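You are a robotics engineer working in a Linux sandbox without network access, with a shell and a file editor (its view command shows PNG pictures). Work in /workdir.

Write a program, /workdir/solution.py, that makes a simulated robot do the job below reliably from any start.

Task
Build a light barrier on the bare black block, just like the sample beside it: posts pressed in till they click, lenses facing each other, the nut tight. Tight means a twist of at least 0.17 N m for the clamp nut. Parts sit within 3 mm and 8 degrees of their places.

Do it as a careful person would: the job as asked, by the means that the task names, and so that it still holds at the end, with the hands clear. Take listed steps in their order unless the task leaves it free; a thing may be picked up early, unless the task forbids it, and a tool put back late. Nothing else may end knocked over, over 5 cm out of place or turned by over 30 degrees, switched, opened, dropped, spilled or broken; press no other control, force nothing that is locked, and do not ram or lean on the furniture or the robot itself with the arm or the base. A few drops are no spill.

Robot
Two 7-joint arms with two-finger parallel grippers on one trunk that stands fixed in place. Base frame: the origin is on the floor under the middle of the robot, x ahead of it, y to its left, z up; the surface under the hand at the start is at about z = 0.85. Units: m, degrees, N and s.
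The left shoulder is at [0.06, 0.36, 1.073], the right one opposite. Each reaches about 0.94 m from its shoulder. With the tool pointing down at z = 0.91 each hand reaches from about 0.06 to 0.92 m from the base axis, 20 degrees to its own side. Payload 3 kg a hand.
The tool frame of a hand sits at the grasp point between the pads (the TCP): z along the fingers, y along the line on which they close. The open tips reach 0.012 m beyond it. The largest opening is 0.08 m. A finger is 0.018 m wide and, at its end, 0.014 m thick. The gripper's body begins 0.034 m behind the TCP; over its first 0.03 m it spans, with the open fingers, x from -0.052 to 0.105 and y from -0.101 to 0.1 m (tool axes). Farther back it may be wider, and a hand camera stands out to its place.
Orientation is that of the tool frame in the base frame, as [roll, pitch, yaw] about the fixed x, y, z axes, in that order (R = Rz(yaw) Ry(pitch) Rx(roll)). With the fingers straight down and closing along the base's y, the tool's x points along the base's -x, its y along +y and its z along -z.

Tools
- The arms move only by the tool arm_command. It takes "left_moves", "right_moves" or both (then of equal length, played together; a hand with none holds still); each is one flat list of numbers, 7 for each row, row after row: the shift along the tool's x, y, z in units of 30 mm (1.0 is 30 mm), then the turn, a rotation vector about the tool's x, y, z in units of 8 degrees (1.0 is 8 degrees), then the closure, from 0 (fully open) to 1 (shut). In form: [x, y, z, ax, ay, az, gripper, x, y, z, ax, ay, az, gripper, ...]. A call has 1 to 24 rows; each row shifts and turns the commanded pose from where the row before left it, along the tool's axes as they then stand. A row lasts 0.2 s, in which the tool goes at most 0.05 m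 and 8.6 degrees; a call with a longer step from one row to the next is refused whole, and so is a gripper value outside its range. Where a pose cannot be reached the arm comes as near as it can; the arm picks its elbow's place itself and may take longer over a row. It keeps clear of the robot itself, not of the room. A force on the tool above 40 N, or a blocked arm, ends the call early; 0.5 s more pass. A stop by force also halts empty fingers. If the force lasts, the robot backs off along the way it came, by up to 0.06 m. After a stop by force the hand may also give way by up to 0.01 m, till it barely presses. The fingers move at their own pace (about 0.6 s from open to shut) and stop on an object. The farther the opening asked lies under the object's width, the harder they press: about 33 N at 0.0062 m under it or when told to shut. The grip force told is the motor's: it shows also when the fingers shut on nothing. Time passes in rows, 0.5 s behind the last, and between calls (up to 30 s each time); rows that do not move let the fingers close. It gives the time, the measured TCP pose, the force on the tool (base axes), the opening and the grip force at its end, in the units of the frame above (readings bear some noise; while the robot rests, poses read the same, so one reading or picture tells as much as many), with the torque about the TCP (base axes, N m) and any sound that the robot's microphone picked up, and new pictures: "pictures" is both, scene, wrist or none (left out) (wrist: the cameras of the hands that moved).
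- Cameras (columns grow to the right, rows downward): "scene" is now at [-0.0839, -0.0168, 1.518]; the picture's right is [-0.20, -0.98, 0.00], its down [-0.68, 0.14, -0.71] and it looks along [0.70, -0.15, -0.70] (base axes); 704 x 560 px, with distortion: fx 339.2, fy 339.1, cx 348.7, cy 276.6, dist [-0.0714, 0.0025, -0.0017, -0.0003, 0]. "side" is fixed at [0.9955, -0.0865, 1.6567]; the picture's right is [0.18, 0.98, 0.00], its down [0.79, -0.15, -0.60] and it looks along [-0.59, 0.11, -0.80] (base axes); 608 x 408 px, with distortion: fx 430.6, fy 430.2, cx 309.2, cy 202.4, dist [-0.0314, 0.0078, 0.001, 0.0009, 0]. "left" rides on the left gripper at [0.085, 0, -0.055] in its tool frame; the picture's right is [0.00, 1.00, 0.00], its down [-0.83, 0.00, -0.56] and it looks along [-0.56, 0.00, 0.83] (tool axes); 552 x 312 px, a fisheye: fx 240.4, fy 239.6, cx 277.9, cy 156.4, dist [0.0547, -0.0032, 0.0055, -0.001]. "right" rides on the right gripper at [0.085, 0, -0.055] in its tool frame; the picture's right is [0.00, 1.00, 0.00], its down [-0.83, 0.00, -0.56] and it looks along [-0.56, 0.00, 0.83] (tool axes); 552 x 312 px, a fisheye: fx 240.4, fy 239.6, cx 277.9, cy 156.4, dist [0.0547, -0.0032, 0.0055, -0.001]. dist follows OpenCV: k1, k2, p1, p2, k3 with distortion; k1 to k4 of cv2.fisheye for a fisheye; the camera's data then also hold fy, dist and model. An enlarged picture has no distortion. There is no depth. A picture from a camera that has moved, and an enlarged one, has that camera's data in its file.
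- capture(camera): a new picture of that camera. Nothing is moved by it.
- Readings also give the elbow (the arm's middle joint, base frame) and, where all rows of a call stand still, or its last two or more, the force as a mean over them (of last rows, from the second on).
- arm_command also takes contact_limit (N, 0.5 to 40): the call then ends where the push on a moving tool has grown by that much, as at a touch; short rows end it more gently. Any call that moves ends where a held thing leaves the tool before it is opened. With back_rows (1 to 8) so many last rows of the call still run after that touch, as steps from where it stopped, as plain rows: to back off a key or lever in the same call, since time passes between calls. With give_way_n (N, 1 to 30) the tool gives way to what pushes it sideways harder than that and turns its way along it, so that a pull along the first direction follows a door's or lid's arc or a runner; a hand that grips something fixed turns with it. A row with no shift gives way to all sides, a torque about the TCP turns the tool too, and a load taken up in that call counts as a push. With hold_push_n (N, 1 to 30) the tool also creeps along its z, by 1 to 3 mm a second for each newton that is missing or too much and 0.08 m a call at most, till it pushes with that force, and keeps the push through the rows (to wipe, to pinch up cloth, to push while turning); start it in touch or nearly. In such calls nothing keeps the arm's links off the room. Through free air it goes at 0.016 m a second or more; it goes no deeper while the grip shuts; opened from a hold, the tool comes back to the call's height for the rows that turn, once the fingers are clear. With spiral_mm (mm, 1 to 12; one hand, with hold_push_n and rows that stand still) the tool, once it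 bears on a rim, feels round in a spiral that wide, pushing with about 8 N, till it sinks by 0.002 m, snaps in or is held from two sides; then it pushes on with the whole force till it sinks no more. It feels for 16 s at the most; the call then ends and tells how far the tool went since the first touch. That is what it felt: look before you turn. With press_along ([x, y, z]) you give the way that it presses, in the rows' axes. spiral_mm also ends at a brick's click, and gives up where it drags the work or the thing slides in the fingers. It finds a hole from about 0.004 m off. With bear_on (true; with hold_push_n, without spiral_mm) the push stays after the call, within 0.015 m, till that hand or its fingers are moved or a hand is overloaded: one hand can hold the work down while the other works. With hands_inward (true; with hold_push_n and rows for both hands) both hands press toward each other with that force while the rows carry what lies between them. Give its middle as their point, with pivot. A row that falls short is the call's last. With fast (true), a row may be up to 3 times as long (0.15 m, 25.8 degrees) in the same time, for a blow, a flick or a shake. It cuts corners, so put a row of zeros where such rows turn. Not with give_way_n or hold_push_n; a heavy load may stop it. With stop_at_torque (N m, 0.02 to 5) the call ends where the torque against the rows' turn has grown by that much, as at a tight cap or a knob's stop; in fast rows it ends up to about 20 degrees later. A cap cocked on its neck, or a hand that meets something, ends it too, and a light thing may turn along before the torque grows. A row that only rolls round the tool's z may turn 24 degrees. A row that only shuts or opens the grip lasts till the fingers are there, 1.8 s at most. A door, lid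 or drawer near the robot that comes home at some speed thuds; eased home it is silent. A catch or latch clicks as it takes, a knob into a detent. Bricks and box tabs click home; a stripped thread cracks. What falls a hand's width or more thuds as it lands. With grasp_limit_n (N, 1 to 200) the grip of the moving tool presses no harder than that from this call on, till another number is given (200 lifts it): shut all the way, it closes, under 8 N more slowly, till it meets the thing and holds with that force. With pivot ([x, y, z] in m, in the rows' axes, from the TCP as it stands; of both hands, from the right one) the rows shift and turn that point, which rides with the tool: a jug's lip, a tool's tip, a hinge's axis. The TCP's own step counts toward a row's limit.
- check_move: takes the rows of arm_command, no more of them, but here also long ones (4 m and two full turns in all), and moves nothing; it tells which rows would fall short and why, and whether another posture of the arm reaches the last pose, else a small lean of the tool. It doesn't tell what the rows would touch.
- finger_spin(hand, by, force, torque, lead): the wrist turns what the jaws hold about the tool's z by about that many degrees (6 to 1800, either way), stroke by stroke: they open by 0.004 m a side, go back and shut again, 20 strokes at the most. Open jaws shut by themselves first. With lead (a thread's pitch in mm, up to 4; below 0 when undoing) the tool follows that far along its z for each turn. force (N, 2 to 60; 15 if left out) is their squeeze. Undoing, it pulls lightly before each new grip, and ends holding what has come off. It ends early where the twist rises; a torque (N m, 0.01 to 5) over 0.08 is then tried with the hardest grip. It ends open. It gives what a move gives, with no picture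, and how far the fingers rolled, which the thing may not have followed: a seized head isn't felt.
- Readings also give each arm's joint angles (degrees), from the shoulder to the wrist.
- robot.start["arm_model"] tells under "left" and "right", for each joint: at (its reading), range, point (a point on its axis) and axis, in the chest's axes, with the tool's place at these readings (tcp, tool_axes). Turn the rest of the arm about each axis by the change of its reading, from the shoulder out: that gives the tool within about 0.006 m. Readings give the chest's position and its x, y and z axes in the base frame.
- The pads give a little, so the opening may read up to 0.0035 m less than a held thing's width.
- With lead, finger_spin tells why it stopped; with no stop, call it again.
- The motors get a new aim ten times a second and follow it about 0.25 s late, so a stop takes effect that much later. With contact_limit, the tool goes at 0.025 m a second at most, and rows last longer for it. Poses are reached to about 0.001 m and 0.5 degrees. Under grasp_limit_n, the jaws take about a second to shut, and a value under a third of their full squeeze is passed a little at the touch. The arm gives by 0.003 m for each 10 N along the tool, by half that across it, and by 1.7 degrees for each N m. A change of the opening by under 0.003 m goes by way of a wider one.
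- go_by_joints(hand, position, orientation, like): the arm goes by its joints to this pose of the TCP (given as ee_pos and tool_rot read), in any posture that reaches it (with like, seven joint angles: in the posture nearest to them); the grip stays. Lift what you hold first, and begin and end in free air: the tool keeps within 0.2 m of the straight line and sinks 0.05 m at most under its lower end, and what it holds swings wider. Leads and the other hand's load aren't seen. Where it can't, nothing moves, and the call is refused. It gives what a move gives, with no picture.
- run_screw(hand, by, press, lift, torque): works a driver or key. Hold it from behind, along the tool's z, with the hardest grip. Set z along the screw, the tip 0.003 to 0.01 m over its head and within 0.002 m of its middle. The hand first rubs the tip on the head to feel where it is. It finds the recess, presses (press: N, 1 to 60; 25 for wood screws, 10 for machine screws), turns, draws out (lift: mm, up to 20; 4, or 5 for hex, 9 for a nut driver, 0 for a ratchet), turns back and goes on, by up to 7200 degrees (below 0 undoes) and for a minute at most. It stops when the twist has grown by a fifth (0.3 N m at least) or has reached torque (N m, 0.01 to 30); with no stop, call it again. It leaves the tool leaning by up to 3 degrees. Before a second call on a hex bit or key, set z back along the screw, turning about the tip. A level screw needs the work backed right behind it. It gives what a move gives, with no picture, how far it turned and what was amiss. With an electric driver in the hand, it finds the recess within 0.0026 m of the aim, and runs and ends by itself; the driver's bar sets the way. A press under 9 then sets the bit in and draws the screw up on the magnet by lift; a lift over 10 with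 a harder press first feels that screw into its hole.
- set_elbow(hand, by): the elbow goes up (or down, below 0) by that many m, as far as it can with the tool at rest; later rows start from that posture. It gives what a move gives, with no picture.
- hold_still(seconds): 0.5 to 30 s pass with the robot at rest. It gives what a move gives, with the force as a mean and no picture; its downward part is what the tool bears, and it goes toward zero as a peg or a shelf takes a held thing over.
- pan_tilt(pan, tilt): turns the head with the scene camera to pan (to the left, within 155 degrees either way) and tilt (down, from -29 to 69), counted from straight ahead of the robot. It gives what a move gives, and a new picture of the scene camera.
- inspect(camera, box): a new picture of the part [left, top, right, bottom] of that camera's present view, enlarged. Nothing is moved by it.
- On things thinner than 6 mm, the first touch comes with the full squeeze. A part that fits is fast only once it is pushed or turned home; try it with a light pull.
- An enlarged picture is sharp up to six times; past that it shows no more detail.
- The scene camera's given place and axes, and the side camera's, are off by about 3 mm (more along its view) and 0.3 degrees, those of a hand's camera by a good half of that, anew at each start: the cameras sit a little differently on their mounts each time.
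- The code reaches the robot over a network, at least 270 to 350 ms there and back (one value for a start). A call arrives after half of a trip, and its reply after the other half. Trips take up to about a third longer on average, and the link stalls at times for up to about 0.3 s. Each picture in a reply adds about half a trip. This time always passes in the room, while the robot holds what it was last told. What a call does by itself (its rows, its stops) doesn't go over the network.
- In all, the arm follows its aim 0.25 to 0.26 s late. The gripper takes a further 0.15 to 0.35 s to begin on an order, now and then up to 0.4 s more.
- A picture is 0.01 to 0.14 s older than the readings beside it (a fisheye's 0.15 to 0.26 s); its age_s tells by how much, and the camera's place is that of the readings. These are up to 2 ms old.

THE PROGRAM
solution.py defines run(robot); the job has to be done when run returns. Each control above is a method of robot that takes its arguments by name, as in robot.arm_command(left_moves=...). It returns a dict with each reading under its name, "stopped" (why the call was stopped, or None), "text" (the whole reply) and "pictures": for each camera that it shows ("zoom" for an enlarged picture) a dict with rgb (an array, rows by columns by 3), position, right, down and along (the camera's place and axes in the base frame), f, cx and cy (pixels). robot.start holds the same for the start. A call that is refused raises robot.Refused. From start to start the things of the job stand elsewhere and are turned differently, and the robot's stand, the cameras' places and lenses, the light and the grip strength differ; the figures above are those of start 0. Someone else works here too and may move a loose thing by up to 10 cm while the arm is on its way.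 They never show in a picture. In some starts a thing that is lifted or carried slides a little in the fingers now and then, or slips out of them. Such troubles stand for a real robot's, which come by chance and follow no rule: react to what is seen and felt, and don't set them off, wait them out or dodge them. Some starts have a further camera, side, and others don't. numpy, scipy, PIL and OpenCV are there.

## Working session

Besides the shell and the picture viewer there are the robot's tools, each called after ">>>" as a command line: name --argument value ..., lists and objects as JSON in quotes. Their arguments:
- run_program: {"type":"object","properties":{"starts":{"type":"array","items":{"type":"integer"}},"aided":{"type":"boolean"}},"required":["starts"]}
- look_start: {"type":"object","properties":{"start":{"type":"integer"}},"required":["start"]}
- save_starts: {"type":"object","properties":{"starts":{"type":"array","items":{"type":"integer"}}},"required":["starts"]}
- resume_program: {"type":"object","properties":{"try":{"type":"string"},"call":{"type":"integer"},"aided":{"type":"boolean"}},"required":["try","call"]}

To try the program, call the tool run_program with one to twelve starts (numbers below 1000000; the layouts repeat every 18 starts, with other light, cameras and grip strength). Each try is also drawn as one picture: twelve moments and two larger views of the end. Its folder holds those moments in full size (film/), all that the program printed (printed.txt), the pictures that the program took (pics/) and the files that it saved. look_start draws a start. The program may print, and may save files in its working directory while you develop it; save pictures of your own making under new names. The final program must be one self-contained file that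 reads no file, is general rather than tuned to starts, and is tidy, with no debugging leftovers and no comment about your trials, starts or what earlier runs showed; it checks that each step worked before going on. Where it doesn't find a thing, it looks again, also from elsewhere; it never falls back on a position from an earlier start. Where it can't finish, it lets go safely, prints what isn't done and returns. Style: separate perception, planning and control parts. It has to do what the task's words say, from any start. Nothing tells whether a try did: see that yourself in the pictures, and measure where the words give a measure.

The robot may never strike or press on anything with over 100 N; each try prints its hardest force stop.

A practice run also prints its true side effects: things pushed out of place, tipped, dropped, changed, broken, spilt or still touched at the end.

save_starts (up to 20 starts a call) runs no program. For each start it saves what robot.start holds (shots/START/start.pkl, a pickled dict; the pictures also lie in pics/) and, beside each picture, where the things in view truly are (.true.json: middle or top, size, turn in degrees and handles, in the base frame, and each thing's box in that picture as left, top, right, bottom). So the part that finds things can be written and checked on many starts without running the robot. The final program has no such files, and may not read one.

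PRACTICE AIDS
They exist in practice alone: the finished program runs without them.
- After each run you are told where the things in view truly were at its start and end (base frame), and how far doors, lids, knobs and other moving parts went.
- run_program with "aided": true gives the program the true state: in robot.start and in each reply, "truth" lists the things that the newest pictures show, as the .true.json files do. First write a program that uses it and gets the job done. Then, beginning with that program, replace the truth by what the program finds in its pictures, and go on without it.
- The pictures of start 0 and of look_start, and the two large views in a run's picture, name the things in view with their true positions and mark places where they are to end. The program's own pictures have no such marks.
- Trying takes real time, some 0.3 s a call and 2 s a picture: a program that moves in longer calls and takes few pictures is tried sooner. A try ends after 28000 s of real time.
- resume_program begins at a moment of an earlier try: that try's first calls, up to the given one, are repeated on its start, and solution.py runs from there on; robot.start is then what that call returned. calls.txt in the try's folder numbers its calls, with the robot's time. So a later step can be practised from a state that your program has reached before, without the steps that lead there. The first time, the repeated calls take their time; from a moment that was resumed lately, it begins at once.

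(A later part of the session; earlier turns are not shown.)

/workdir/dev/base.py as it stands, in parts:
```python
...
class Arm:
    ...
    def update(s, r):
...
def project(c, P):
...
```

View /workdir/pics/a.png

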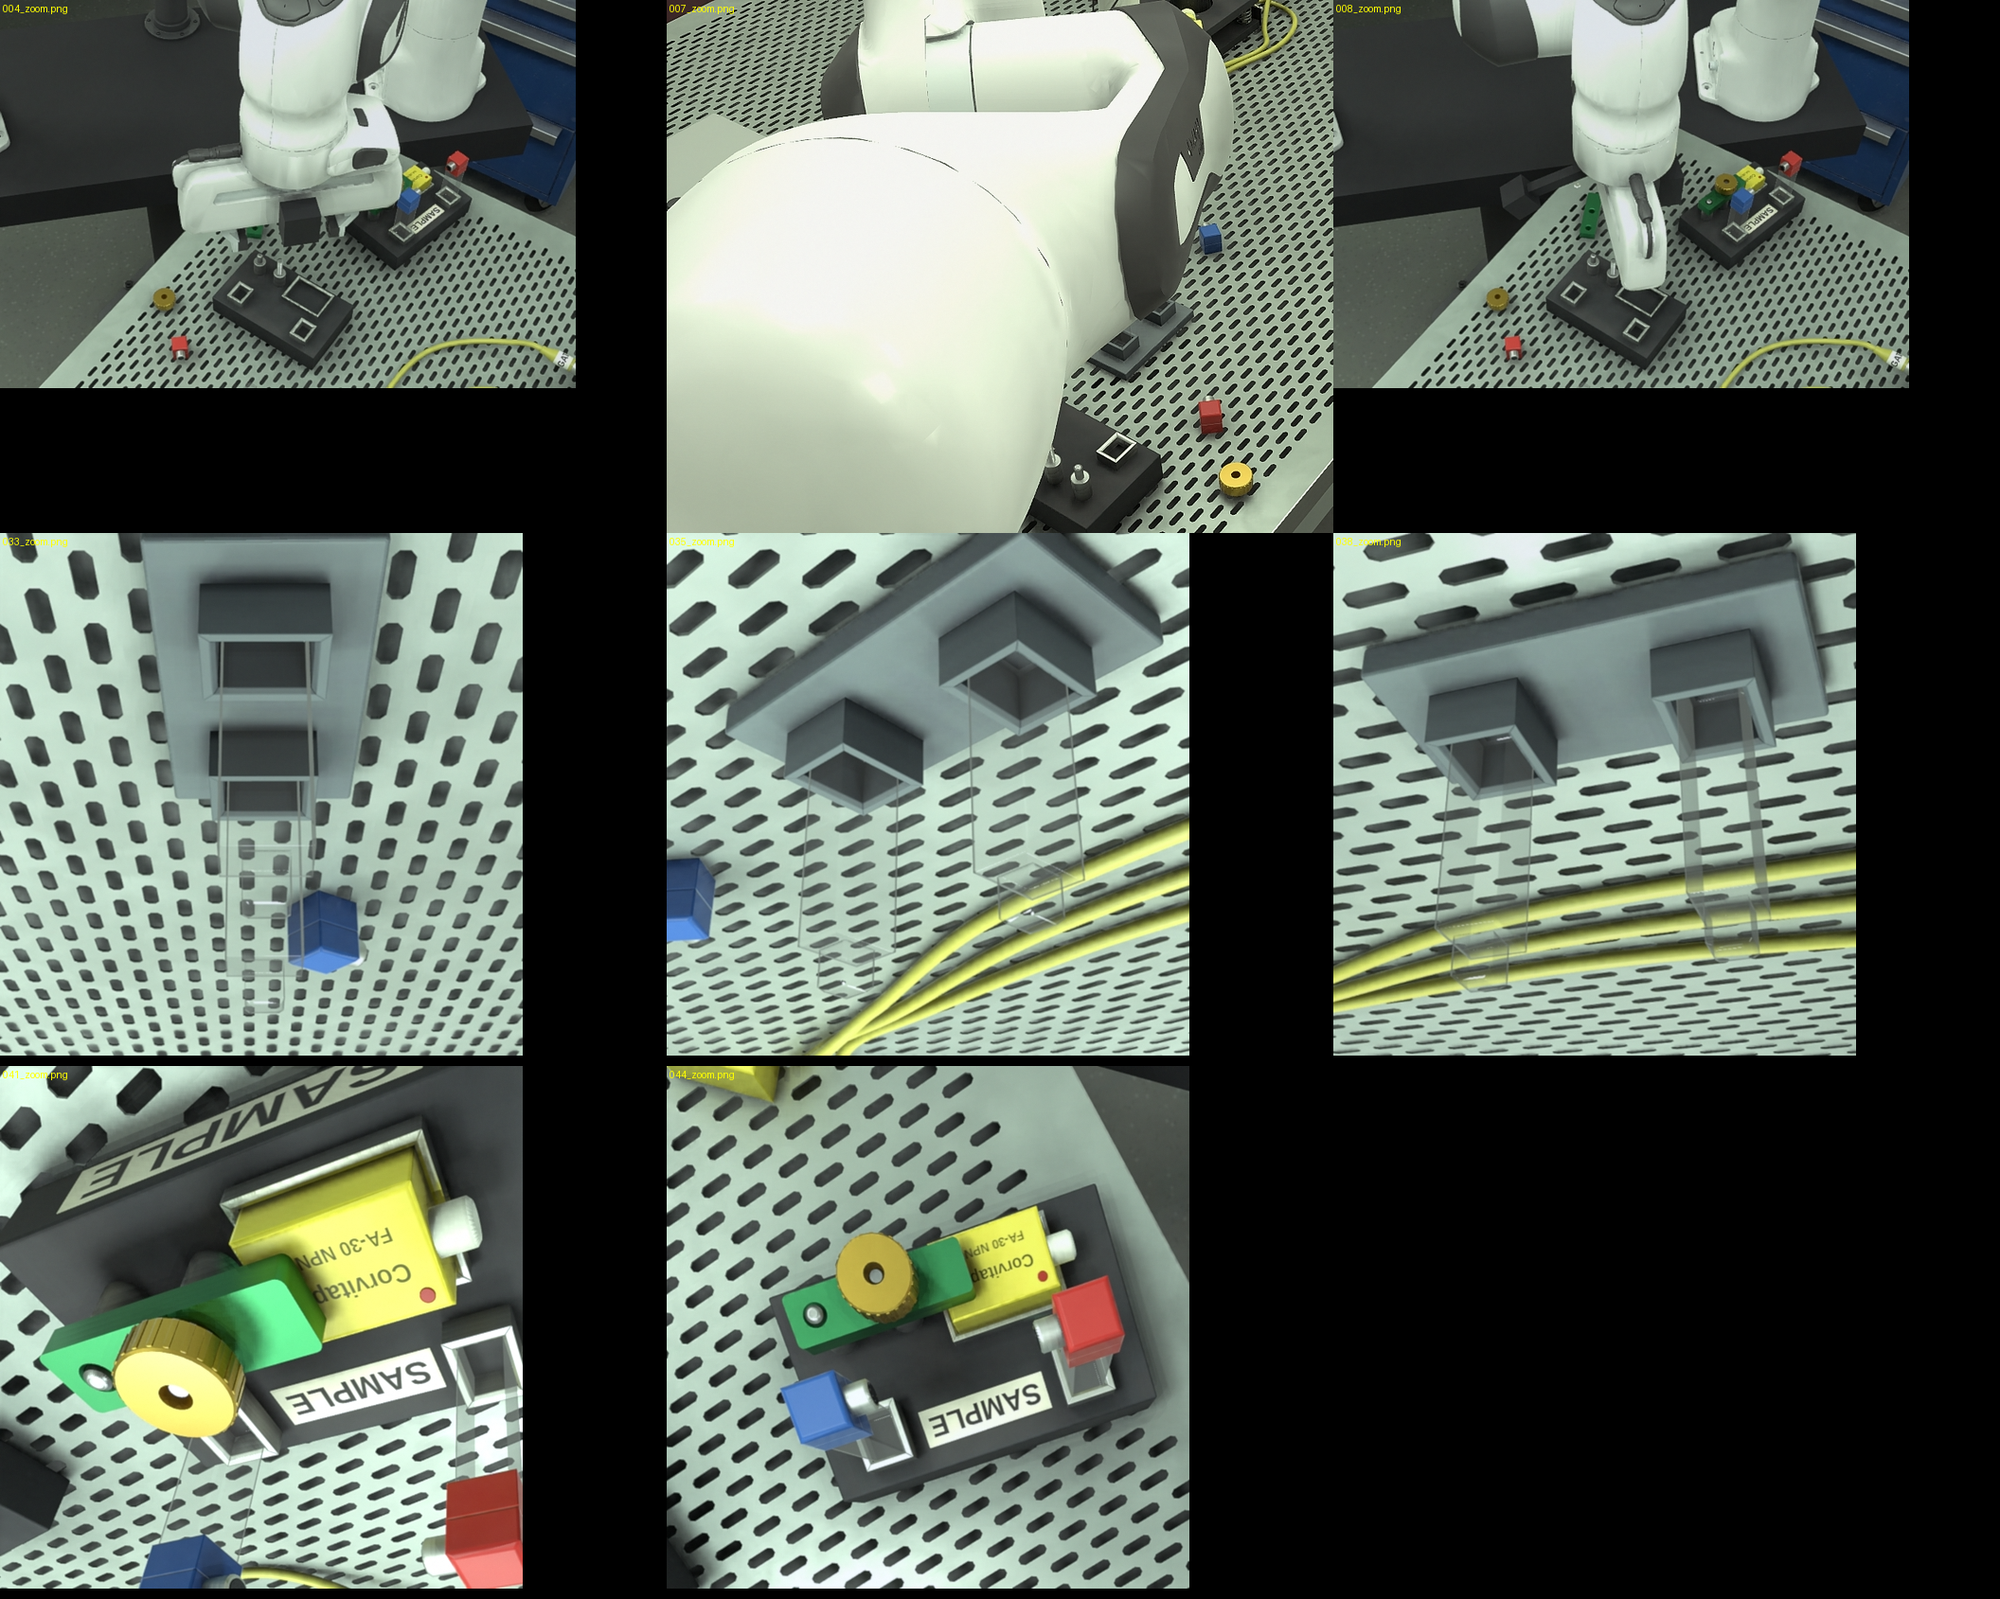

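```bash
cd /workdir; cat > dev/meas.py <<'EOF'
import pickle, numpy as np, sys, cv2
sys.path.insert(0,'dev')
from base import *
from scipy.optimize import least_squares
from scipy.ndimage import map_coordinates
logs=[pickle.load(open(f'runs/00{k}_start0/log.pkl','rb')) for k in (3,5)]
def corr(c,x):
    c=dict(c); A=np.stack([c['right'],c['down'],c['along']],1)
    c['position']=c['position']+A@x[:3]; A=A@Rot.from_rotvec(x[3:6]).as_matrix()
    c['right'],c['down'],c['along']=A.T; return c
def rect(cx,cy,a,b,z,sign,n=8,m=0.75):
    P=[];T=[];D=[]
    t=np.linspace(-m,m,n)
    for d in ((1,0),(-1,0),(0,1),(0,-1)):
        for u in t:
            P.append([cx+d[0]*a/2+abs(d[1])*u*a/2,cy+d[1]*b/2+abs(d[0])*u*b/2,z]);T.append([abs(d[1]),abs(d[0]),0]);D.append([-d[0]*sign,-d[1]*sign,0])
    return np.array(P),np.array(T,float),np.array(D,float)
def circ(cx,cy,r,z,sign,n=24):
    a=np.linspace(0,2*np.pi,n,endpoint=False);c,s=np.cos(a),np.sin(a);o=0*a
    return np.stack([cx+r*c,cy+r*s,o+z],1),np.stack([-s,c,o],1),np.stack([-c,-s,o],1)*sign
def cat(*L): return [np.concatenate(x) for x in zip(*L)]
def search(img,uv,nrm,rng,thr):
    s=np.arange(-rng-1,rng+1.01,0.5)
    X=uv[:,None,:]+s[None,:,None]*nrm[:,None,:]
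    v=map_coordinates(img,[X[...,1],X[...,0]],order=1,mode='nearest')
    g=v[:,2:]-v[:,:-2]; i=np.clip(g.argmax(1),1,g.shape[1]-2); k=np.arange(len(i))
    a,b,c=g[k,i-1],g[k,i],g[k,i+1]
    d=s[1:-1][i]+0.5*np.clip(0.5*(a-c)/np.minimum(a-2*b+c,-1e-6),-1,1)
    ok=(b>thr)&(uv>3).all(1)&(uv[:,0]<img.shape[1]-3)&(uv[:,1]<img.shape[0]-3)
    return d,ok
def fit(views,model,par,free,chan,cam=None,ranges=(6,4,3,2,2),thr=12,draw=None):
    x0=np.r_[np.zeros(6) if cam is None else cam,[par[k] for k in free]]
    def world(x,v):
        p=dict(par);p.update(zip(free,x[6:]))
        c=corr(v,x[:6] if cam is None else cam)
        R=Rot.from_euler('z',p['yaw'],degrees=True).as_matrix();o=np.array([p['X'],p['Y'],p['Z']])
        P,T,D=model(p,R.T@(c['position']*1e3-o))
        return c,(P@R.T+o)/1e3,T@R.T,D@R.T
    ims=[cv2.GaussianBlur(chan(v['rgb'].astype(np.float32)),(0,0),0.7) for v in views]
    x=x0
    for rng in ranges:
        M=[]
        for v,im in zip(views,ims):
            c,P,T,D=world(x,v);uv=project(c,P);t=project(c,P+1e-4*T)-uv;t/=np.linalg.norm(t,axis=1)[:,None]
            n=np.stack([-t[:,1],t[:,0]],1);n*=np.sign(((project(c,P+1e-4*D)-uv)*n).sum(1))[:,None]
            d,ok=search(im,uv,n,rng,thr);M.append((uv+d[:,None]*n,n,ok))
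        def res(x):
            r=[]
            for v,(q,n,ok) in zip(views,M):
                c,P,_,_=world(x,v);r.append((((project(c,P)-q)*n).sum(1))[ok])
            return np.r_[np.concatenate(r),x[:3]/0.004,x[3:6]/0.006]
        s=least_squares(res,x,loss='cauchy',f_scale=0.7,x_scale=np.r_[[1e-3]*6,[1]*len(free)]);x=s.x
    print('cam',np.round(x[:3]*1e3,2),np.round(np.degrees(x[3:6]),3),'med',np.median(abs(s.fun)),len(s.fun))
    print({k:round(float(v),2) for k,v in zip(free,x[6:])})
    out=[]
    for v,(q,n,ok) in zip(views,M):
        c,P,_,_=world(x,v);uv=project(c,P);e=((uv-q)*n).sum(1)
        im=v['rgb'].copy()
        for u,o in zip(uv,ok): cv2.circle(im,tuple(np.round(u*16).astype(int)),16,(255,0,255) if o else (0,0,255),-1,cv2.LINE_AA,4)
        out.append(im)
        if ok.sum()>5:
            sh=np.linalg.lstsq(n[ok&(abs(e)<2)],e[ok&(abs(e)<2)],rcond=None)[0]*np.linalg.norm(P.mean(0)-c['position'])/c['f']*1e3
            print('   shift mm',np.round(sh,2),ok.sum(),end=';')
    print()
    if draw: cv2.imwrite(draw,np.hstack(out[:4])[...,::-1])
    p=dict(par);p.update(zip(free,x[6:]));return x[:6],p
grey=lambda a:a.mean(2)
def block(p,eye):
    return cat(rect(p['px'],p['py'],p['pa'],p['pb'],p['pz'],1,12),rect(p['sx'],p['sy'],p['sa'],p['sb'],p['sz'],1),rect(p['rx'],p['sy'],p['sa'],p['sb'],p['sz'],1),
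      circ(p['tx'],p['ty'],p['cr'],p['cz'],1),circ(p['nx'],p['ty'],p['cr'],p['cz'],1))
if __name__=='__main__':
    B=dict(X=491.2,Y=42.6,Z=850,yaw=-135.8,px=-20,py=-17.6,pa=45.2,pb=32.3,pz=34.7,sx=39.2,rx=-39.2,sy=22,sa=18.3,sb=22.5,sz=37.5,tx=16.5,ty=-17.7,nx=42.3,cr=6,cz=46)
    V=[v for l in logs for v in l if v['tag']=='block']
    cam,B=fit(V,block,B,['X','Y','yaw','px','py','pa','pb','pz','sa','sb','sz','tx','ty','nx','cr','cz','sx'],grey,ranges=(8,6,4,3,2,2),draw='pics/a.png')
    pickle.dump((cam,B),open('dev/cam0.pkl','wb'))
EOF
python3 dev/meas.py
```

```text
cam [-0.46 -0.12 -0.98] [ 0.206  0.196 -0.122] med 0.4255154240237789 1679
{'X': 491.91, 'Y': 43.0, 'yaw': -135.9, 'px': -19.32, 'py': -17.83, 'pa': 45.66, 'pb': 32.72, 'pz': 33.75, 'sa': 18.45, 'sb': 22.42, 'sz': 36.71, 'tx': 17.45, 'ty': -17.84, 'nx': 43.35, 'cr': 6.31, 'cz': 45.6, 'sx': 40.36}
   shift mm [0.12 0.03] 153;   shift mm [-0.21  0.  ] 150;   shift mm [-0.11  0.15] 153;   shift mm [ 0.12 -0.17] 152;   shift mm [ 0.01 -0.  ] 151;   shift mm [-0.53 -0.3 ] 160;   shift mm [ 0.48 -0.36] 149;   shift mm [-0.07  0.13] 152;   shift mm [ 0.06 -0.  ] 147;   shift mm [0.14 0.13] 154;   shift mm [-0.18  0.04] 152;
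```

```bash
cd /workdir; cat > dev/meas2.py <<'EOF'
from meas import *
B=dict(X=491.2,Y=42.6,Z=850,yaw=-135.8,px=-20,py=-18,pa=45.7,pb=32.7,pz=34,sx=40,rx=-40,sy=22,sa=18.5,sb=22.5,sz=37,tx=17,ty=-18,nx=43,cr=6.3,cz=46)
for l in logs:
    V=[v for v in l if v['tag']=='block']
    cam,B2=fit(V,block,B,['X','Y','yaw','px','py','pa','pb','pz','sa','sb','sz','tx','ty','nx','cr','cz','sx'],grey,ranges=(8,6,4,3,2,2),draw='pics/a.png')
    cam,B2=fit(V,block,B,['X','Y','yaw','Z'],grey,ranges=(8,6,4,3,2,2),draw='pics/a.png')
for v in logs[1]:
    if v['tag']=='block':
        A=np.stack([v['right'],v['down'],v['along']],1)
        print(np.round(v['R'].T@(v['position']-v['p'])*1e3,2),np.round((v['R'].T@A).ravel(),4))
EOF
cd /workdir; PYTHONPATH=dev python3 dev/meas2.py
```

```text
Traceback (most recent call last):
  File "/workdir/dev/meas2.py", line 1, in <module>
    from meas import *
  File "/workdir/dev/meas.py", line 1, in <module>
    import pickle, numpy as np, sys, cv2
ModuleNotFoundError: No module named 'cv2'
```

```bash
cd /workdir; echo $PYTHONPATH; python3 dev/meas2.py
```

```text
cam [ -0.29   0.13 -49.04] [-0.011  0.178  0.015] med 0.14307031254784516 464
{'X': 503.82, 'Y': 45.8, 'yaw': -136.08, 'px': -14.33, 'py': -29.26, 'pa': 58.82, 'pb': 42.09, 'pz': 36.17, 'sa': 23.78, 'sb': 28.82, 'sz': 39.95, 'tx': 33.13, 'ty': -29.26, 'nx': 66.54, 'cr': 8.18, 'cz': 51.28, 'sx': 62.61}
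   shift mm [ 0.   -0.05] 153;   shift mm [-0.04  0.03] 152;   shift mm [0.05 0.  ] 153;
cam [ -0.17  28.59 -44.18] [0.137 0.131 0.032] med 0.21761606680032017 464
{'X': 491.27, 'Y': 42.35, 'yaw': -136.12, 'Z': 901.26}
   shift mm [ 0.01 -0.01] 153;   shift mm [-0.03  0.02] 152;   shift mm [0.03 0.03] 153;
cam [-0.2  -0.5  -0.97] [ 0.105  0.131 -0.063] med 0.3956624131414776 1224
{'X': 491.41, 'Y': 42.45, 'yaw': -135.97, 'px': -20.14, 'py': -17.84, 'pa': 45.66, 'pb': 32.74, 'pz': 33.86, 'sa': 18.46, 'sb': 22.4, 'sz': 36.81, 'tx': 16.63, 'ty': -17.87, 'nx': 42.51, 'cr': 6.32, 'cz': 45.61, 'sx': 39.55}
   shift mm [0.02 0.01] 152;   shift mm [ 0.01 -0.  ] 151;   shift mm [-0.52 -0.22] 160;   shift mm [ 0.54 -0.28] 150;   shift mm [-0.03  0.2 ] 152;   shift mm [0.08 0.01] 148;   shift mm [0.15 0.08] 154;   shift mm [-0.25  0.04] 151;
cam [-0.23 -0.5  -1.84] [ 0.103  0.137 -0.22 ] med 0.44397322285319757 1220
{'X': 491.65, 'Y': 42.56, 'yaw': -135.84, 'Z': 849.81}
   shift mm [0.02 0.02] 152;   shift mm [0.01 0.01] 151;   shift mm [-0.5  -0.21] 160;   shift mm [ 0.51 -0.28] 149;   shift mm [-0.05  0.22] 150;   shift mm [0.07 0.01] 147;   shift mm [0.16 0.09] 154;   shift mm [-0.25  0.06] 151;
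[ 85.38  -1.75 -54.71] [ 2.400e-03 -8.263e-01 -5.632e-01  9.999e-01  2.400e-03  6.000e-04
  9.000e-04 -5.633e-01  8.262e-01]
[ 85.19  -1.92 -55.  ] [-4.000e-04 -8.278e-01 -5.610e-01  1.000e+00 -1.900e-03  2.000e-03
 -2.500e-03 -5.610e-01  8.278e-01]
[ 83.03   0.45 -55.38] [ 3.900e-03 -8.268e-01 -5.625e-01  1.000e+00  2.700e-03  3.000e-03
 -9.000e-04 -5.625e-01  8.268e-01]
[ 84.04  -0.4  -53.54] [-1.600e-03 -8.272e-01 -5.620e-01  1.000e+00 -1.000e-03 -1.400e-03
  6.000e-04 -5.620e-01  8.272e-01]
[ 83.64  -0.21 -54.19] [ 0.0015 -0.8258 -0.5639  1.     -0.001   0.0041 -0.0039 -0.5639  0.8259]
[ 84.39   1.24 -54.45] [ 1.300e-03 -8.270e-01 -5.623e-01  1.000e+00  1.600e-03 -1.000e-04
  1.000e-03 -5.623e-01  8.270e-01]
[ 84.11   1.32 -54.92] [-1.400e-03 -8.261e-01 -5.634e-01  1.000e+00 -1.600e-03 -2.000e-04
 -7.000e-04 -5.635e-01  8.261e-01]
[ 86.28   0.64 -54.45] [ 3.400e-03 -8.274e-01 -5.616e-01  1.000e+00  3.000e-03  1.500e-03
  5.000e-04 -5.617e-01  8.274e-01]
```

```bash
cd /workdir; cat > dev/meas2.py <<'EOF'
from meas import *
B=dict(X=491.2,Y=43.6,Z=850,yaw=-135.8,px=-20,py=-18,pa=45.7,pb=32.7,pz=34,sx=40,rx=-40,sy=22,sa=18.5,sb=22.5,sz=37,tx=17,ty=-18,nx=43,cr=6.3,cz=46)
M=np.array([[0,1,0],[-.8267,0,-.5626],[-.5626,0,.8267]]).T
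for v in logs[1]:
    if v['tag'] in('hand',): continue
    A=np.stack([v['right'],v['down'],v['along']],1)
    p=v['p']+v['R']@[0.085,0,-0.055]; A2=v['R']@M
    print(np.round((v['position']-p)*1e3,2),np.round(np.degrees(Rot.from_matrix(A@A2.T).as_rotvec()),2),np.round(np.degrees(Rot.from_matrix(A2.T@A).as_rotvec()),2))
    v['position']=p; v['right'],v['down'],v['along']=A2.T
V=[v for v in logs[1] if v['tag']=='block']
cam,B2=fit(V,block,B,['X','Y','yaw','px','py','pa','pb','pz','sa','sb','sz','tx','ty','nx','cr','cz','sx'],grey,ranges=(8,6,4,3,2,2),draw='pics/a.png')
cam,B2=fit(V,block,B,['X','Y','yaw','Z'],grey,ranges=(8,6,4,3,2,2),draw='pics/a.png')
EOF
python3 dev/meas2.py
```

```text
[ 0.94 -1.52 -0.3 ] [-0.   -0.07  0.14] [-0.04  0.04 -0.14]
[ 1.2  -1.51  0.  ] [ 0.03  0.18 -0.02] [0.11 0.11 0.1 ]
[ 1.66 -1.1  -0.48] [ 0.11 -0.1   0.18] [ 0.01  0.17 -0.16]
[ 0.75 -1.35 -0.92] [ 0.04  0.03 -0.1 ] [ 0.05 -0.08  0.06]
[ 0.6  -1.31 -0.68] [ 0.12 -0.2   0.11] [-0.09  0.23  0.06]
[ 0.41 -1.32 -0.55] [0.06 0.02 0.07] [ 0.03 -0.   -0.09]
[ 0.36 -1.49 -0.46] [-0.04  0.04 -0.09] [-0.06 -0.01  0.09]
[ 0.97 -1.05 -0.55] [ 0.   -0.08  0.19] [ 0.07  0.08 -0.18]
[ 0.43 -1.35 -0.6 ] [ 0.04 -0.14 -0.06] [-0.07  0.01  0.13]
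[ 1.3  -0.7   0.05] [ 0.01  0.09 -0.22] [ 0.09 -0.19  0.12]
[ 0.23 -1.98 -0.55] [-0.02  0.06 -0.02] [ 0.07 -0.01  0.02]
[-0.   -2.03 -0.25] [0.04 0.15 0.05] [0.13 0.09 0.04]
[ 0.36 -2.4  -0.66] [ 0.23 -0.12 -0.05] [-0.17  0.19  0.08]
cam [-0.75  1.15 -3.55] [ 0.252  0.263 -0.145] med 0.4301199239633465 1218
{'X': 490.69, 'Y': 43.73, 'yaw': -135.88, 'px': -20.06, 'py': -17.95, 'pa': 45.92, 'pb': 32.84, 'pz': 36.32, 'sa': 18.53, 'sb': 22.46, 'sz': 39.42, 'tx': 16.95, 'ty': -17.96, 'nx': 42.9, 'cr': 6.37, 'cz': 48.43, 'sx': 39.89}
   shift mm [0.01 0.04] 152;   shift mm [ 0.   -0.03] 151;   shift mm [ 0.6 -0.5] 158;   shift mm [ 0.19 -0.18] 149;   shift mm [-0.06  0.27] 149;   shift mm [-0.11  0.27] 147;   shift mm [0.04 0.08] 155;   shift mm [-0.04 -0.18] 151;
cam [-0.76  1.11 -3.56] [ 0.239  0.269 -0.136] med 0.49669033830185033 1216
{'X': 490.76, 'Y': 43.75, 'yaw': -135.89, 'Z': 852.39}
   shift mm [0.01 0.04] 151;   shift mm [-0.01 -0.03] 151;   shift mm [ 0.55 -0.49] 157;   shift mm [ 0.18 -0.18] 149;   shift mm [-0.06  0.28] 149;   shift mm [-0.12  0.28] 147;   shift mm [0.03 0.09] 155;   shift mm [-0.04 -0.19] 151;
```

```bash
cd /workdir; cat > dev/meas3.py <<'EOF'
from meas import *
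import meas
B=dict(X=491.2,Y=42.6,Z=850,yaw=-135.8,px=-20,py=-18,pa=45.9,pb=32.85,pz=34,sx=40,rx=-40,sy=22,sa=18.55,sb=22.5,sz=37,tx=17,ty=-18,nx=43,cr=6.35,cz=46)
# free camera pose per view (PnP against the block), then compare with the given data
M=np.array([[0,1,0],[-.8267,0,-.5626],[-.5626,0,.8267]]).T
import io,contextlib
rows=[]
for v in logs[1]:
    if v['tag']!='block': continue
    with contextlib.redirect_stdout(io.StringIO()):
        cam,_=fit([v],block,B,[],grey,ranges=(8,6,4,3,2,2))
    print(np.round(cam[:3]*1e3,2),np.round(np.degrees(cam[3:]),2))
# general fit
V=[v for l in logs for v in l if v['tag']=='block']
ims=[cv2.GaussianBlur(grey(v['rgb'].astype(np.float32)),(0,0),0.7) for v in V]
def run(usew,usem,sel):
    def world(x,v):
        c=corr(v,x[:6]*usem); W=Rot.from_rotvec(x[6:9]*usew).as_matrix()
        for k in('right','down','along'): c[k]=W@c[k]
        R=Rot.from_euler('z',x[12],degrees=True).as_matrix();P,T,D=block(B,None)
        return c,(P@R.T+x[9:12])/1e3,T@R.T,D@R.T
    x=np.r_[np.zeros(9),491.2,42.6,850,-135.8]
    for rng in (8,6,4,3,2,2):
        Ms=[]
        for i in sel:
            v,im=V[i],ims[i]
            c,P,T,D=world(x,v);uv=project(c,P);t=project(c,P+1e-4*T)-uv;t/=np.linalg.norm(t,axis=1)[:,None]
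            n=np.stack([-t[:,1],t[:,0]],1);n*=np.sign(((project(c,P+1e-4*D)-uv)*n).sum(1))[:,None]
            d,ok=search(im,uv,n,rng,12);Ms.append((uv+d[:,None]*n,n,ok))
        def res(x):
            r=[]
            for i,(q,n,ok) in zip(sel,Ms):
                c,P,_,_=world(x,V[i]);r.append((((project(c,P)-q)*n).sum(1))[ok])
            return np.r_[np.concatenate(r),x[:3]/0.004,x[3:9]/0.006]
        s=least_squares(res,x,loss='cauchy',f_scale=0.7,x_scale=np.r_[[1e-3]*9,[1]*4]);x=s.x
    print(np.round(x[:3]*1e3,2),np.round(np.degrees(x[3:9]),3),np.round(x[9:],2),np.median(abs(s.fun)))
    for i,(q,n,ok) in zip(sel,Ms):
        c,P,_,_=world(x,V[i]);e=((project(c,P)-q)*n).sum(1);g=ok&(abs(e)<2)
        print(np.round(np.linalg.lstsq(n[g],e[g],rcond=None)[0]*np.linalg.norm(P.mean(0)-c['position'])/c['f']*1e3,2),end='')
    print()
run(1,0,range(11));run(1,1,range(11));run(1,1,range(3,11));run(1,0,range(3,11))
EOF
python3 dev/meas3.py
```

```text
[-0.22 -0.67 -1.92] [ 0.09  0.26 -0.19]
[-0.03 -0.54 -2.46] [ 0.12  0.17 -0.24]
[-1.05 -1.13 -2.26] [ 0.07  0.12 -0.19]
[-0.95 -0.88 -2.19] [ 0.09  0.42 -0.16]
[-1.26 -1.38 -2.37] [-0.12  0.3  -0.24]
[-0.74 -0.82 -2.07] [-0.08  0.21 -0.23]
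[-0.01 -0.39 -2.3 ] [ 0.02  0.02 -0.27]
[-0.96 -0.32 -1.49] [ 0.    0.3  -0.12]
[0. 0. 0.] [0.    0.    0.    0.069 0.093 0.13 ] [ 491.37   42.83  850.77 -135.94] 1.0669190851075863
[-0.19  0.09][-0.13  0.07][-0.03  0.06][0.06 0.04][ 0.01 -0.18][ 0.02 -0.31][ 0.25 -0.11][-0.09  0.01][0.02 0.  ][ 0.17 -0.14][-0.07 -0.22]
[-0.19 -0.33 -1.83] [ 0.171 -0.088  0.269  0.056  0.136  0.363] [ 491.15   42.67  849.61 -136.02] 0.41815872294149237
[0.02 0.14][-0.17  0.05][-0.04  0.13][ 0.14 -0.13][-0.03  0.08][-0.1  -0.15][ 0.13 -0.09][-0.07 -0.2 ][ 0.09 -0.02][0.63 0.16][-0.12 -0.09]
[ 0.1  -0.91 -1.9 ] [ 0.001 -0.157  0.288  0.018  0.148  0.358] [ 491.16   42.53  849.78 -136.07] 0.34287815785039666
[0.01 0.07][-0.01  0.04][-0.12 -0.1 ][ 0.11 -0.03][-0.08 -0.16][ 0.09 -0.01][0.6  0.14][-0.16 -0.05]
[0. 0. 0.] [ 0.     0.     0.    -0.017  0.107  0.143] [ 491.28   42.43  850.89 -135.93] 1.0320507103618848
[0.03 0.06][-0.04 -0.06][-0.03 -0.25][ 0.02 -0.09][-0.12 -0.02][0.05 0.09][ 0.21 -0.16][ 0.08 -0.13]
```

```bash
cd /workdir; cat > dev/meas4.py <<'EOF'
from meas import *
cam=np.r_[-0.0002,-0.0004,-0.002,np.radians([0.1,0.14,-0.2])]
L=logs[0]
def tag(t,ls=(0,)): return [v for k in ls for v in logs[k] if v['tag']==t]
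green=lambda a:a[...,1]
def strap(p,e): return cat(circ(p['h1'],0,p['r'],9,-1),circ(p['h2'],0,p['r'],9,-1))
sat=lambda a:(a.max(2)-a.min(2))
def far(P,T,D,e):
    k=((e-P)*D).sum(1)>0; return P[k],T[k],D[k]
def near(P,T,D,e):
    k=((e-P)*D).sum(1)<0; return P[k],T[k],D[k]
def boxsil(p,e): return cat(far(*rect(0,0,p['a'],p['b'],p['h'],1),e),near(*rect(0,0,p['a'],p['b'],0,1),e))
def boxtop(p,e): return cat(far(*rect(0,0,p['a'],p['b'],p['h'],1),e),near(*rect(0,0,p['a'],p['b'],0,1),e))
print('strap');_,S=fit(tag('clamp strap'),boxsil,dict(X=351.4,Y=42.7,Z=850,yaw=-20,a=63,b=18,h=9),['X','Y','yaw','a','b'],sat,cam,(14,8,4,3,2),5,'pics/m1.png')
S.update(h1=22,h2=-3.5,r=3.8);fit(tag('clamp strap'),strap,S,['h1','h2','r'],green,cam,(8,4,3,2),4,'pics/m2.png')
print('amp');fit(tag('fibre amplifier'),boxsil,dict(X=297.4,Y=95.7,Z=850,yaw=-91,a=40,b=27,h=18),['X','Y','yaw','a','b'],sat,cam,(14,8,4,3,2),5,'pics/m3.png')
print('head');fit(tag('sender head'),boxsil,dict(X=518,Y=-73,Z=850,yaw=-3,a=16,b=16,h=20),['X','Y','yaw','a','b'],sat,cam,(14,8,4,3,2),5,'pics/m4.png')
def nut(p,e): return cat(far(*circ(0,0,p['r'],15,1),e),near(*circ(0,0,p['r'],0,1),e))
print('nut');_,N=fit(tag('clamp nut'),nut,dict(X=453.4,Y=-81.3,Z=850,yaw=0,r=12),['X','Y','r'],sat,cam,(14,8,4,3,2),5)
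N['r']=3.2;fit(tag('clamp nut'),lambda p,e:circ(0,0,p['r'],15,-1),N,['X','Y','r'],green,cam,(8,4,3,2),5)
def ortho(v,o,yaw,half,s=10):
    c=corr(v,cam);g=(np.arange(2*half*s)-half*s)/s;X,Y=np.meshgrid(g,-g)
    R=Rot.from_euler('z',yaw,degrees=True).as_matrix();P=(np.stack([X,Y,0*X],-1).reshape(-1,3)@R.T+o)/1e3
    uv=project(c,P).reshape(X.shape+(2,)).astype(np.float32);im=cv2.remap(v['rgb'],uv[...,0],uv[...,1],cv2.INTER_CUBIC)
    for k in range(0,2*half*s,5*s): im[k,::3]=(255,0,0);im[::3,k]=(255,0,0)
    return im
H=tag('holder')
a=np.hstack([ortho(H[1],[624.4,-31.3,870],-45,50,8),ortho(H[1],[624.4,-31.3,858],-45,50,8)])[200:600]
b=np.hstack([ortho(H[1],[624.4,-31.3,910],-45,50,8),ortho(H[1],[624.4,-31.3,919],-45,50,8)])[200:600]
cv2.imwrite('pics/a.png',np.vstack([a,b])[...,::-1])
EOF
python3 dev/meas4.py
```

```text
strap
cam [0. 0. 0.] [0. 0. 0.] med 0.29289488572191413 70
{'X': 351.15, 'Y': 42.3, 'yaw': -19.66, 'a': 63.04, 'b': 18.01}
   shift mm [ 0.04 -0.08] 32;   shift mm [-0.04 -0.07] 32;
cam [0. 0. 0.] [0. 0. 0.] med 0.39556757888380567 99
{'h1': 22.55, 'h2': -3.48, 'r': 4.15}
   shift mm [ 0.04 -0.06] 48;   shift mm [-0.07 -0.08] 45;
amp
cam [0. 0. 0.] [0. 0. 0.] med 0.17071099401325862 59
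{'X': 297.87, 'Y': 94.86, 'yaw': -90.44, 'a': 39.11, 'b': 25.96}
   shift mm [ 0.04 -0.02] 28;   shift mm [-0.02 -0.  ] 25;
head
cam [0. 0. 0.] [0. 0. 0.] med 0.18282708239218912 57
{'X': 517.63, 'Y': -73.11, 'yaw': -2.67, 'a': 15.09, 'b': 15.89}
   shift mm [0.   0.01] 32;   shift mm [0.03 0.02] 19;
nut
cam [0. 0. 0.] [0. 0. 0.] med 0.36794315160632174 33
{'X': 453.75, 'Y': -81.48, 'r': 11.71}
   shift mm [-0.   -0.02] 14;   shift mm [-0.06  0.12] 13;
cam [0. 0. 0.] [0. 0. 0.] med 0.3769392188061071 54
{'X': 453.65, 'Y': -81.35, 'r': 3.38}
   shift mm [ 0.08 -0.28] 24;   shift mm [-0.03 -0.01] 24;
```

View /workdir/pics/a.png

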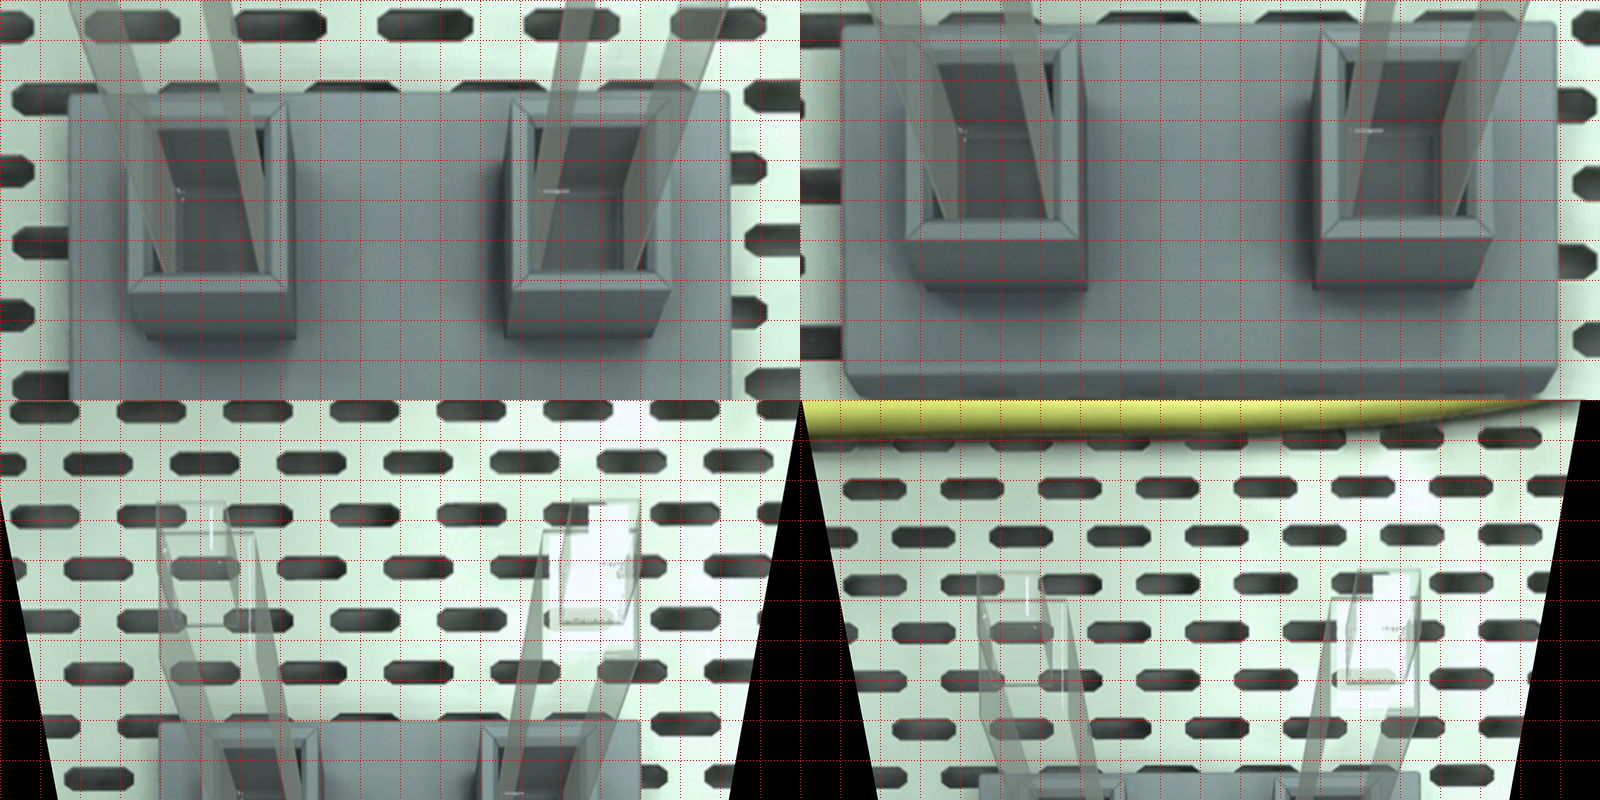

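```bash
cd /workdir
cat > dev/base2.py <<'EOF'
import numpy as np, cv2, pickle
from scipy.spatial.transform import Rotation as Rot

def down(yaw):
    return Rot.from_euler('xyz', [180, 0, 180 + yaw], degrees=True).as_matrix()
KNOWN = ('t:', 'left_', 'right_', 'chest', 'head pan', 'left joints', 'right joints')
class Arm:
    def __init__(s, robot, side):
        s.robot, s.side = robot, side
        s.update(robot.start, True)
        s.grip = 1.0 if robot.start[side + '_grasp_force'] > 3 else 1 - s.w / 0.08
        s.grip = min(1, max(0, s.grip))
    def update(s, r, reset=False):
        s.r = r
        s.p = np.array(r[s.side + '_ee_pos'], float)
        s.R = Rot.from_euler('xyz', r[s.side + '_tool_rot'], degrees=True).as_matrix()
        s.F = np.array(r[s.side + '_ft_force'], float)
        s.T = np.array(r[s.side + '_wrist_torque'], float)
        s.w = r[s.side + '_grip_width']
        s.q = r[s.side + '_joint angles']
        if reset or r['stopped'] or np.linalg.norm(s.p - s.pc) > 0.006:
            s.pc, s.Rc = s.p.copy(), s.R.copy()
        return r
    def say(s, tag):
        r = s.r
        extra = [l for l in r['text'].split('\n') if not l.startswith(KNOWN)]
        print(f"{tag} t={r['t']} p={np.round(s.p*1e3,1)} rot={r[s.side+'_tool_rot']} F={s.F} T={s.T} w={s.w} g={r[s.side+'_grasp_force']} stop={r['stopped']} {extra}")
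    def rows(s, p, R, step=0.04, turn=8.0):
        d = np.asarray(p) - s.pc
        rv = Rot.from_matrix(s.Rc.T @ R).as_rotvec()
        n = int(max(1, np.ceil(np.linalg.norm(d) / step), np.ceil(np.degrees(np.linalg.norm(rv)) / turn)))
        out = []
        for i in range(n):
            Ri = s.Rc @ Rot.from_rotvec(rv * i / n).as_matrix()
            out.append(list(Ri.T @ d / n / 0.03) + list(np.degrees(rv) / n / 8) + [s.grip])
        return out
    def cmd(s, rows, **kw):
        for row in rows:
            s.pc = s.pc + s.Rc @ np.array(row[:3]) * 0.03
            s.Rc = s.Rc @ Rot.from_rotvec(np.array(row[3:6]) * 8, degrees=True).as_matrix()
        r = s.robot.arm_command(**{s.side + '_moves': [float(v) for row in rows for v in row]}, **kw)
        return s.update(r, 'hold_push_n' in kw)
    def move(s, p, R=None, step=0.04, turn=8.0, **kw):
        rows = s.rows(p, s.Rc if R is None else R, step, turn)
        for i in range(0, len(rows), 24):
            r = s.cmd(rows[i:i + 24], **kw)
            if r['stopped']: break
        return r
    def settle(s, p, R, tol=0.0004, n=4):
        for k in range(n):
            e = p - s.p
            if np.linalg.norm(e[:2]) < tol and abs(e[2]) < 2 * tol: break
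            s.move(s.pc + e, R)
        print('  settle', k, np.round((s.p - p) * 1e3, 1))
    def jaw(s, w, n=1, **kw):
        s.grip = 1 - w / 0.08
        return s.cmd([[0] * 6 + [s.grip]] * n, **kw)
    def still(s, n, **kw):
        return s.cmd([[0] * 6 + [s.grip]] * n, **kw)
    def zoom(s, P, half):
        M = np.array([[0,1,0],[-.8267,0,-.5626],[-.5626,0,.8267]]).T
        x, y, z = (np.array(P) - s.p - s.R @ [0.085, 0, -0.055]) @ (s.R @ M)
        r = np.hypot(x, y); th = np.arctan2(r, z); td = th * (1 + 0.05 * th * th)
        u, v = 278 + 240 * td * x / r, 156 + 240 * td * y / r
        return s.robot.inspect(camera=s.side, box=[int(max(0, u - half)), int(max(0, v - half)), int(min(552, u + half)), int(min(312, v + half))])
def truth(r, name):
    for t in r.get('truth', []):
        if name in t['name']: print('   TRUTH', t['name'], t['centre'], t.get('yaw'), t.get('tilt'))
BP = np.array([0.4908, 0.04375, 0.85]); BY = -135.9
def blk(x, y, z): return BP + Rot.from_euler('z', BY, degrees=True).apply(np.array([x, y, z]) / 1e3)
def up(p, z): return np.array([p[0], p[1], z])
def pick(L, p, yaw, w):
    p = np.array(p); R = down(yaw)
    L.grip = 1 - (w + 0.014) / 0.08
    L.move(up(p, 0.99), R); L.move(p + [0, 0, 0.02], R); L.move(p, R, step=0.01); L.settle(p, R)
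    L.jaw(0); L.say('gripped')
    L.move(up(p, 0.99), R); L.say('lifted')
    truth(L.zoom(L.p, 60), '')
def place(L, p, yaw, above, limit=8):
    R = down(yaw)
    L.move(up(p, 0.99), R); L.move(p + [0, 0, above + 0.002], R); L.settle(p + [0, 0, above + 0.002], R)
    L.zoom(L.p + [0, 0, -0.02], 70)
    L.move(L.pc + [0, 0, -above - 0.006], R, step=0.003, contact_limit=limit); L.say('down'); print('   err', np.round((L.p - p) * 1e3, 1))
EOF
cat > dev/ex4.py <<'EOF'
def run(robot):
    L = Arm(robot, 'left')
    pick(L, [0.2972, 0.09615, 0.870], -90.44, 0.027)
    place(L, blk(-20, -18, 48), BY, 0.008)
    L.jaw(0.04); L.say('open'); L.move(up(L.p, 0.99)); truth(L.zoom(blk(0, 0, 40), 90), 'ampl')
    pick(L, [0.35045, 0.0436, 0.863], -19.66, 0.018)
    place(L, blk(20.5, -18, 59), BY, 0.023)
    L.jaw(0.032); L.say('open'); L.move(up(L.p, 0.99)); truth(L.zoom(blk(0, 0, 40), 90), 'strap')
    pick(L, [0.453, -0.0801, 0.865], -60, 0.024)
    place(L, blk(17, -18, 70), -60, 0.014, 4)
    L.still(3); L.say('still')
    truth(L.zoom(L.p, 70), 'nut')
    L.update(robot.finger_spin(hand='left', by=360, lead=1.0, torque=0.05), True); L.say('spin')
    truth(L.zoom(L.p, 70), 'nut')
    L.update(robot.finger_spin(hand='left', by=360, lead=1.0, torque=0.05), True); L.say('spin')
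    truth(L.zoom(L.p, 70), 'nut')
EOF
cat dev/base2.py dev/ex4.py > solution.py
```

```text
(no output)
```

>>> run_program --starts '[0]' --aided true

```text
start 0: the program ran to its end; ended at 78 s after 56 calls; force stops 0; side effects: none; picture: runs/006_start0/film.png
truly, at the start (base frame, m): barrier block middle [0.491, 0.044, 0.884], turned -136.0 degrees; sender head middle [0.521, -0.072, 0.86], turned -3.0 degrees; receiver head middle [0.731, -0.104, 0.86], turned 8.0 degrees; fibre amplifier middle [0.297, 0.101, 0.859], turned -91.0 degrees; clamp strap middle [0.351, 0.044, 0.854], turned -20.0 degrees; acrylic post middle [0.607, -0.013, 0.888], turned -45.0 degrees; acrylic post middle [0.641, -0.046, 0.888], turned -45.0 degrees; clamp nut middle [0.453, -0.08, 0.857], turned -53.0 degrees; controller power switch middle [0.664, 0.382, 0.973], turned to 18.0 degrees (shut -18.0, open 18.0); zero button middle [0.732, 0.308, 0.959], slid to -0.0 (shut 0.0, open 0.003); bulb test button middle [0.778, 0.262, 0.959], slid to -0.0 (shut 0.0, open 0.003); seat cable plug middle [0.665, 0.266, 0.878], turned -45.0 degrees; gate cable plug middle [0.618, 0.314, 0.878], turned -45.0 degrees; holder cable plug middle [0.713, 0.218, 0.878], turned -45.0 degrees; post holder middle [0.624, -0.03, 0.86], turned -45.0 degrees; sample barrier middle [0.389, 0.215, 0.9], turned -58.0 degrees
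truly, at the end (base frame, m): barrier block middle [0.491, 0.044, 0.884], turned -136.0 degrees; sender head middle [0.521, -0.072, 0.86], turned -3.0 degrees; receiver head middle [0.731, -0.104, 0.86], turned 8.0 degrees; fibre amplifier middle [0.496, 0.074, 0.887], turned -136.0 degrees; clamp strap middle [0.463, 0.043, 0.9], turned -135.0 degrees; acrylic post middle [0.607, -0.013, 0.888], turned -45.0 degrees; acrylic post middle [0.641, -0.046, 0.888], turned -45.0 degrees; clamp nut middle [0.401, -0.047, 0.857], turned -53.0 degrees; post holder middle [0.624, -0.03, 0.86], turned -45.0 degrees; sample barrier middle [0.389, 0.215, 0.9], turned -58.0 degrees; seat cable plug middle [0.665, 0.266, 0.878], turned -45.0 degrees; holder cable plug middle [0.713, 0.218, 0.878], turned -45.0 degrees; gate cable plug middle [0.618, 0.314, 0.878], turned -45.0 degrees; holder sensor cable middle [0.802, 0.025, 0.861]; gate sensor cable middle [0.817, -0.015, 0.857]; zero button middle [0.732, 0.308, 0.959], slid to -0.0 (shut 0.0, open 0.003)
truly, parts that move: controller power switch turns from -18 (shut) to 18 (open) degrees: 18 at the start, 18 to 18 on the way, 18 at the end; zero button slides from 0 (shut) to 3 (open) mm: -0 at the start, -0 to -0 on the way, -0 at the end; bulb test button slides from 0 (shut) to 3 (open) mm: -0 at the start, -0 to -0 on the way, -0 at the end
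9 -0.1] T=[ 0.   -0.01 -0.01] w=0.0314 g=0.1 stop=None []
   TRUTH clamp strap [0.463, 0.043, 0.9] -135.0 0
  settle 3 [ 0.2  0.1 -0.2]
gripped t=61.5 p=[453.2 -80.  864.9] rot=[-180.0, 0.0, 119.8] F=[0.9 0.1 0. ] T=[0.01 0.   0.03] w=0.0 g=26.1 stop=None []
lifted t=63.2 p=[451.9 -80.8 991.7] rot=[179.9, 0.0, 119.8] F=[-0.5  0.3  0.3] T=[ 0.01  0.03 -0.02] w=0.0 g=25.8 stop=None []
   TRUTH barrier block [0.491, 0.044, 0.884] -136.0 0
   TRUTH sender head [0.521, -0.072, 0.86] -3.0 0
   TRUTH receiver head [0.731, -0.104, 0.86] 8.0 0
   TRUTH fibre amplifier [0.496, 0.074, 0.887] -136.0 0
   TRUTH clamp strap [0.463, 0.043, 0.9] -135.0 0
   TRUTH acrylic post [0.607, -0.013, 0.888] -45.0 0
   TRUTH acrylic post [0.641, -0.046, 0.888] -45.0 0
   TRUTH clamp nut [0.401, -0.047, 0.857] -53.0 0
   TRUTH post holder [0.624, -0.03, 0.86] -45.0 0
   TRUTH sample barrier [0.389, 0.215, 0.9] -58.0 0
   TRUTH holder sensor cable [0.802, 0.025, 0.861] None None
   TRUTH gate sensor cable [0.817, -0.015, 0.857] None None
   TRUTH holder cable plug [0.713, 0.218, 0.878] -45.0 90
   TRUTH seat cable plug [0.665, 0.266, 0.878] -45.0 90
   TRUTH seat sensor cable [0.861, -0.04, 0.855] None None
   TRUTH gate cable plug [0.618, 0.314, 0.878] -45.0 90
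  settle 1 [ 0.  -0.   0.3]
down t=70.0 p=[466.4  45.4 930.1] rot=[-180.0, -0.1, 119.8] F=[ 0.  -0.9 -0.1] T=[0.01 0.   0.01] w=0.0 g=25.3 stop=stopped in row 4 (left hand): the force on the tool changed by as much as was asked; the commanded pose now lies on the row's line, as far along as the tool got ["stopped in row 4 (left hand): the force on the tool changed by as much as was asked; the commanded pose now lies on the row's line, as far along as the tool got"]
   err [ 0.3  0.6 10.1]
still t=71.5 p=[466.4  45.4 930.1] rot=[-180.0, 0.0, 119.8] F=[-0.3 -0.5 -0.2] T=[ 0.03 -0.01 -0.01] w=0.0 g=25.8 stop=None []
   TRUTH clamp nut [0.401, -0.047, 0.857] -53.0 0
spin t=74.3 p=[465.5  45.7 930.5] rot=[-180.0, 0.0, 119.8] F=[ 0.1  0.7 -0.5] T=[0.02 0.02 0.  ] w=0.0 g=25.5 stop=the jaws are shut, and hold nothing ['fingers rolled: 0.0', 'strokes: 0', 'stopped: the jaws are shut, and hold nothing']
   TRUTH clamp nut [0.401, -0.047, 0.857] -53.0 0
spin t=77.2 p=[465.5  45.7 930.5] rot=[-180.0, 0.0, 119.8] F=[ 0.1  0.1 -1.2] T=[0.   0.   0.04] w=0.0 g=25.6 stop=the jaws are shut, and hold nothing ['fingers rolled: 0.0', 'strokes: 0', 'stopped: the jaws are shut, and hold nothing']
   TRUTH clamp nut [0.401, -0.047, 0.857] -53.0 0
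```

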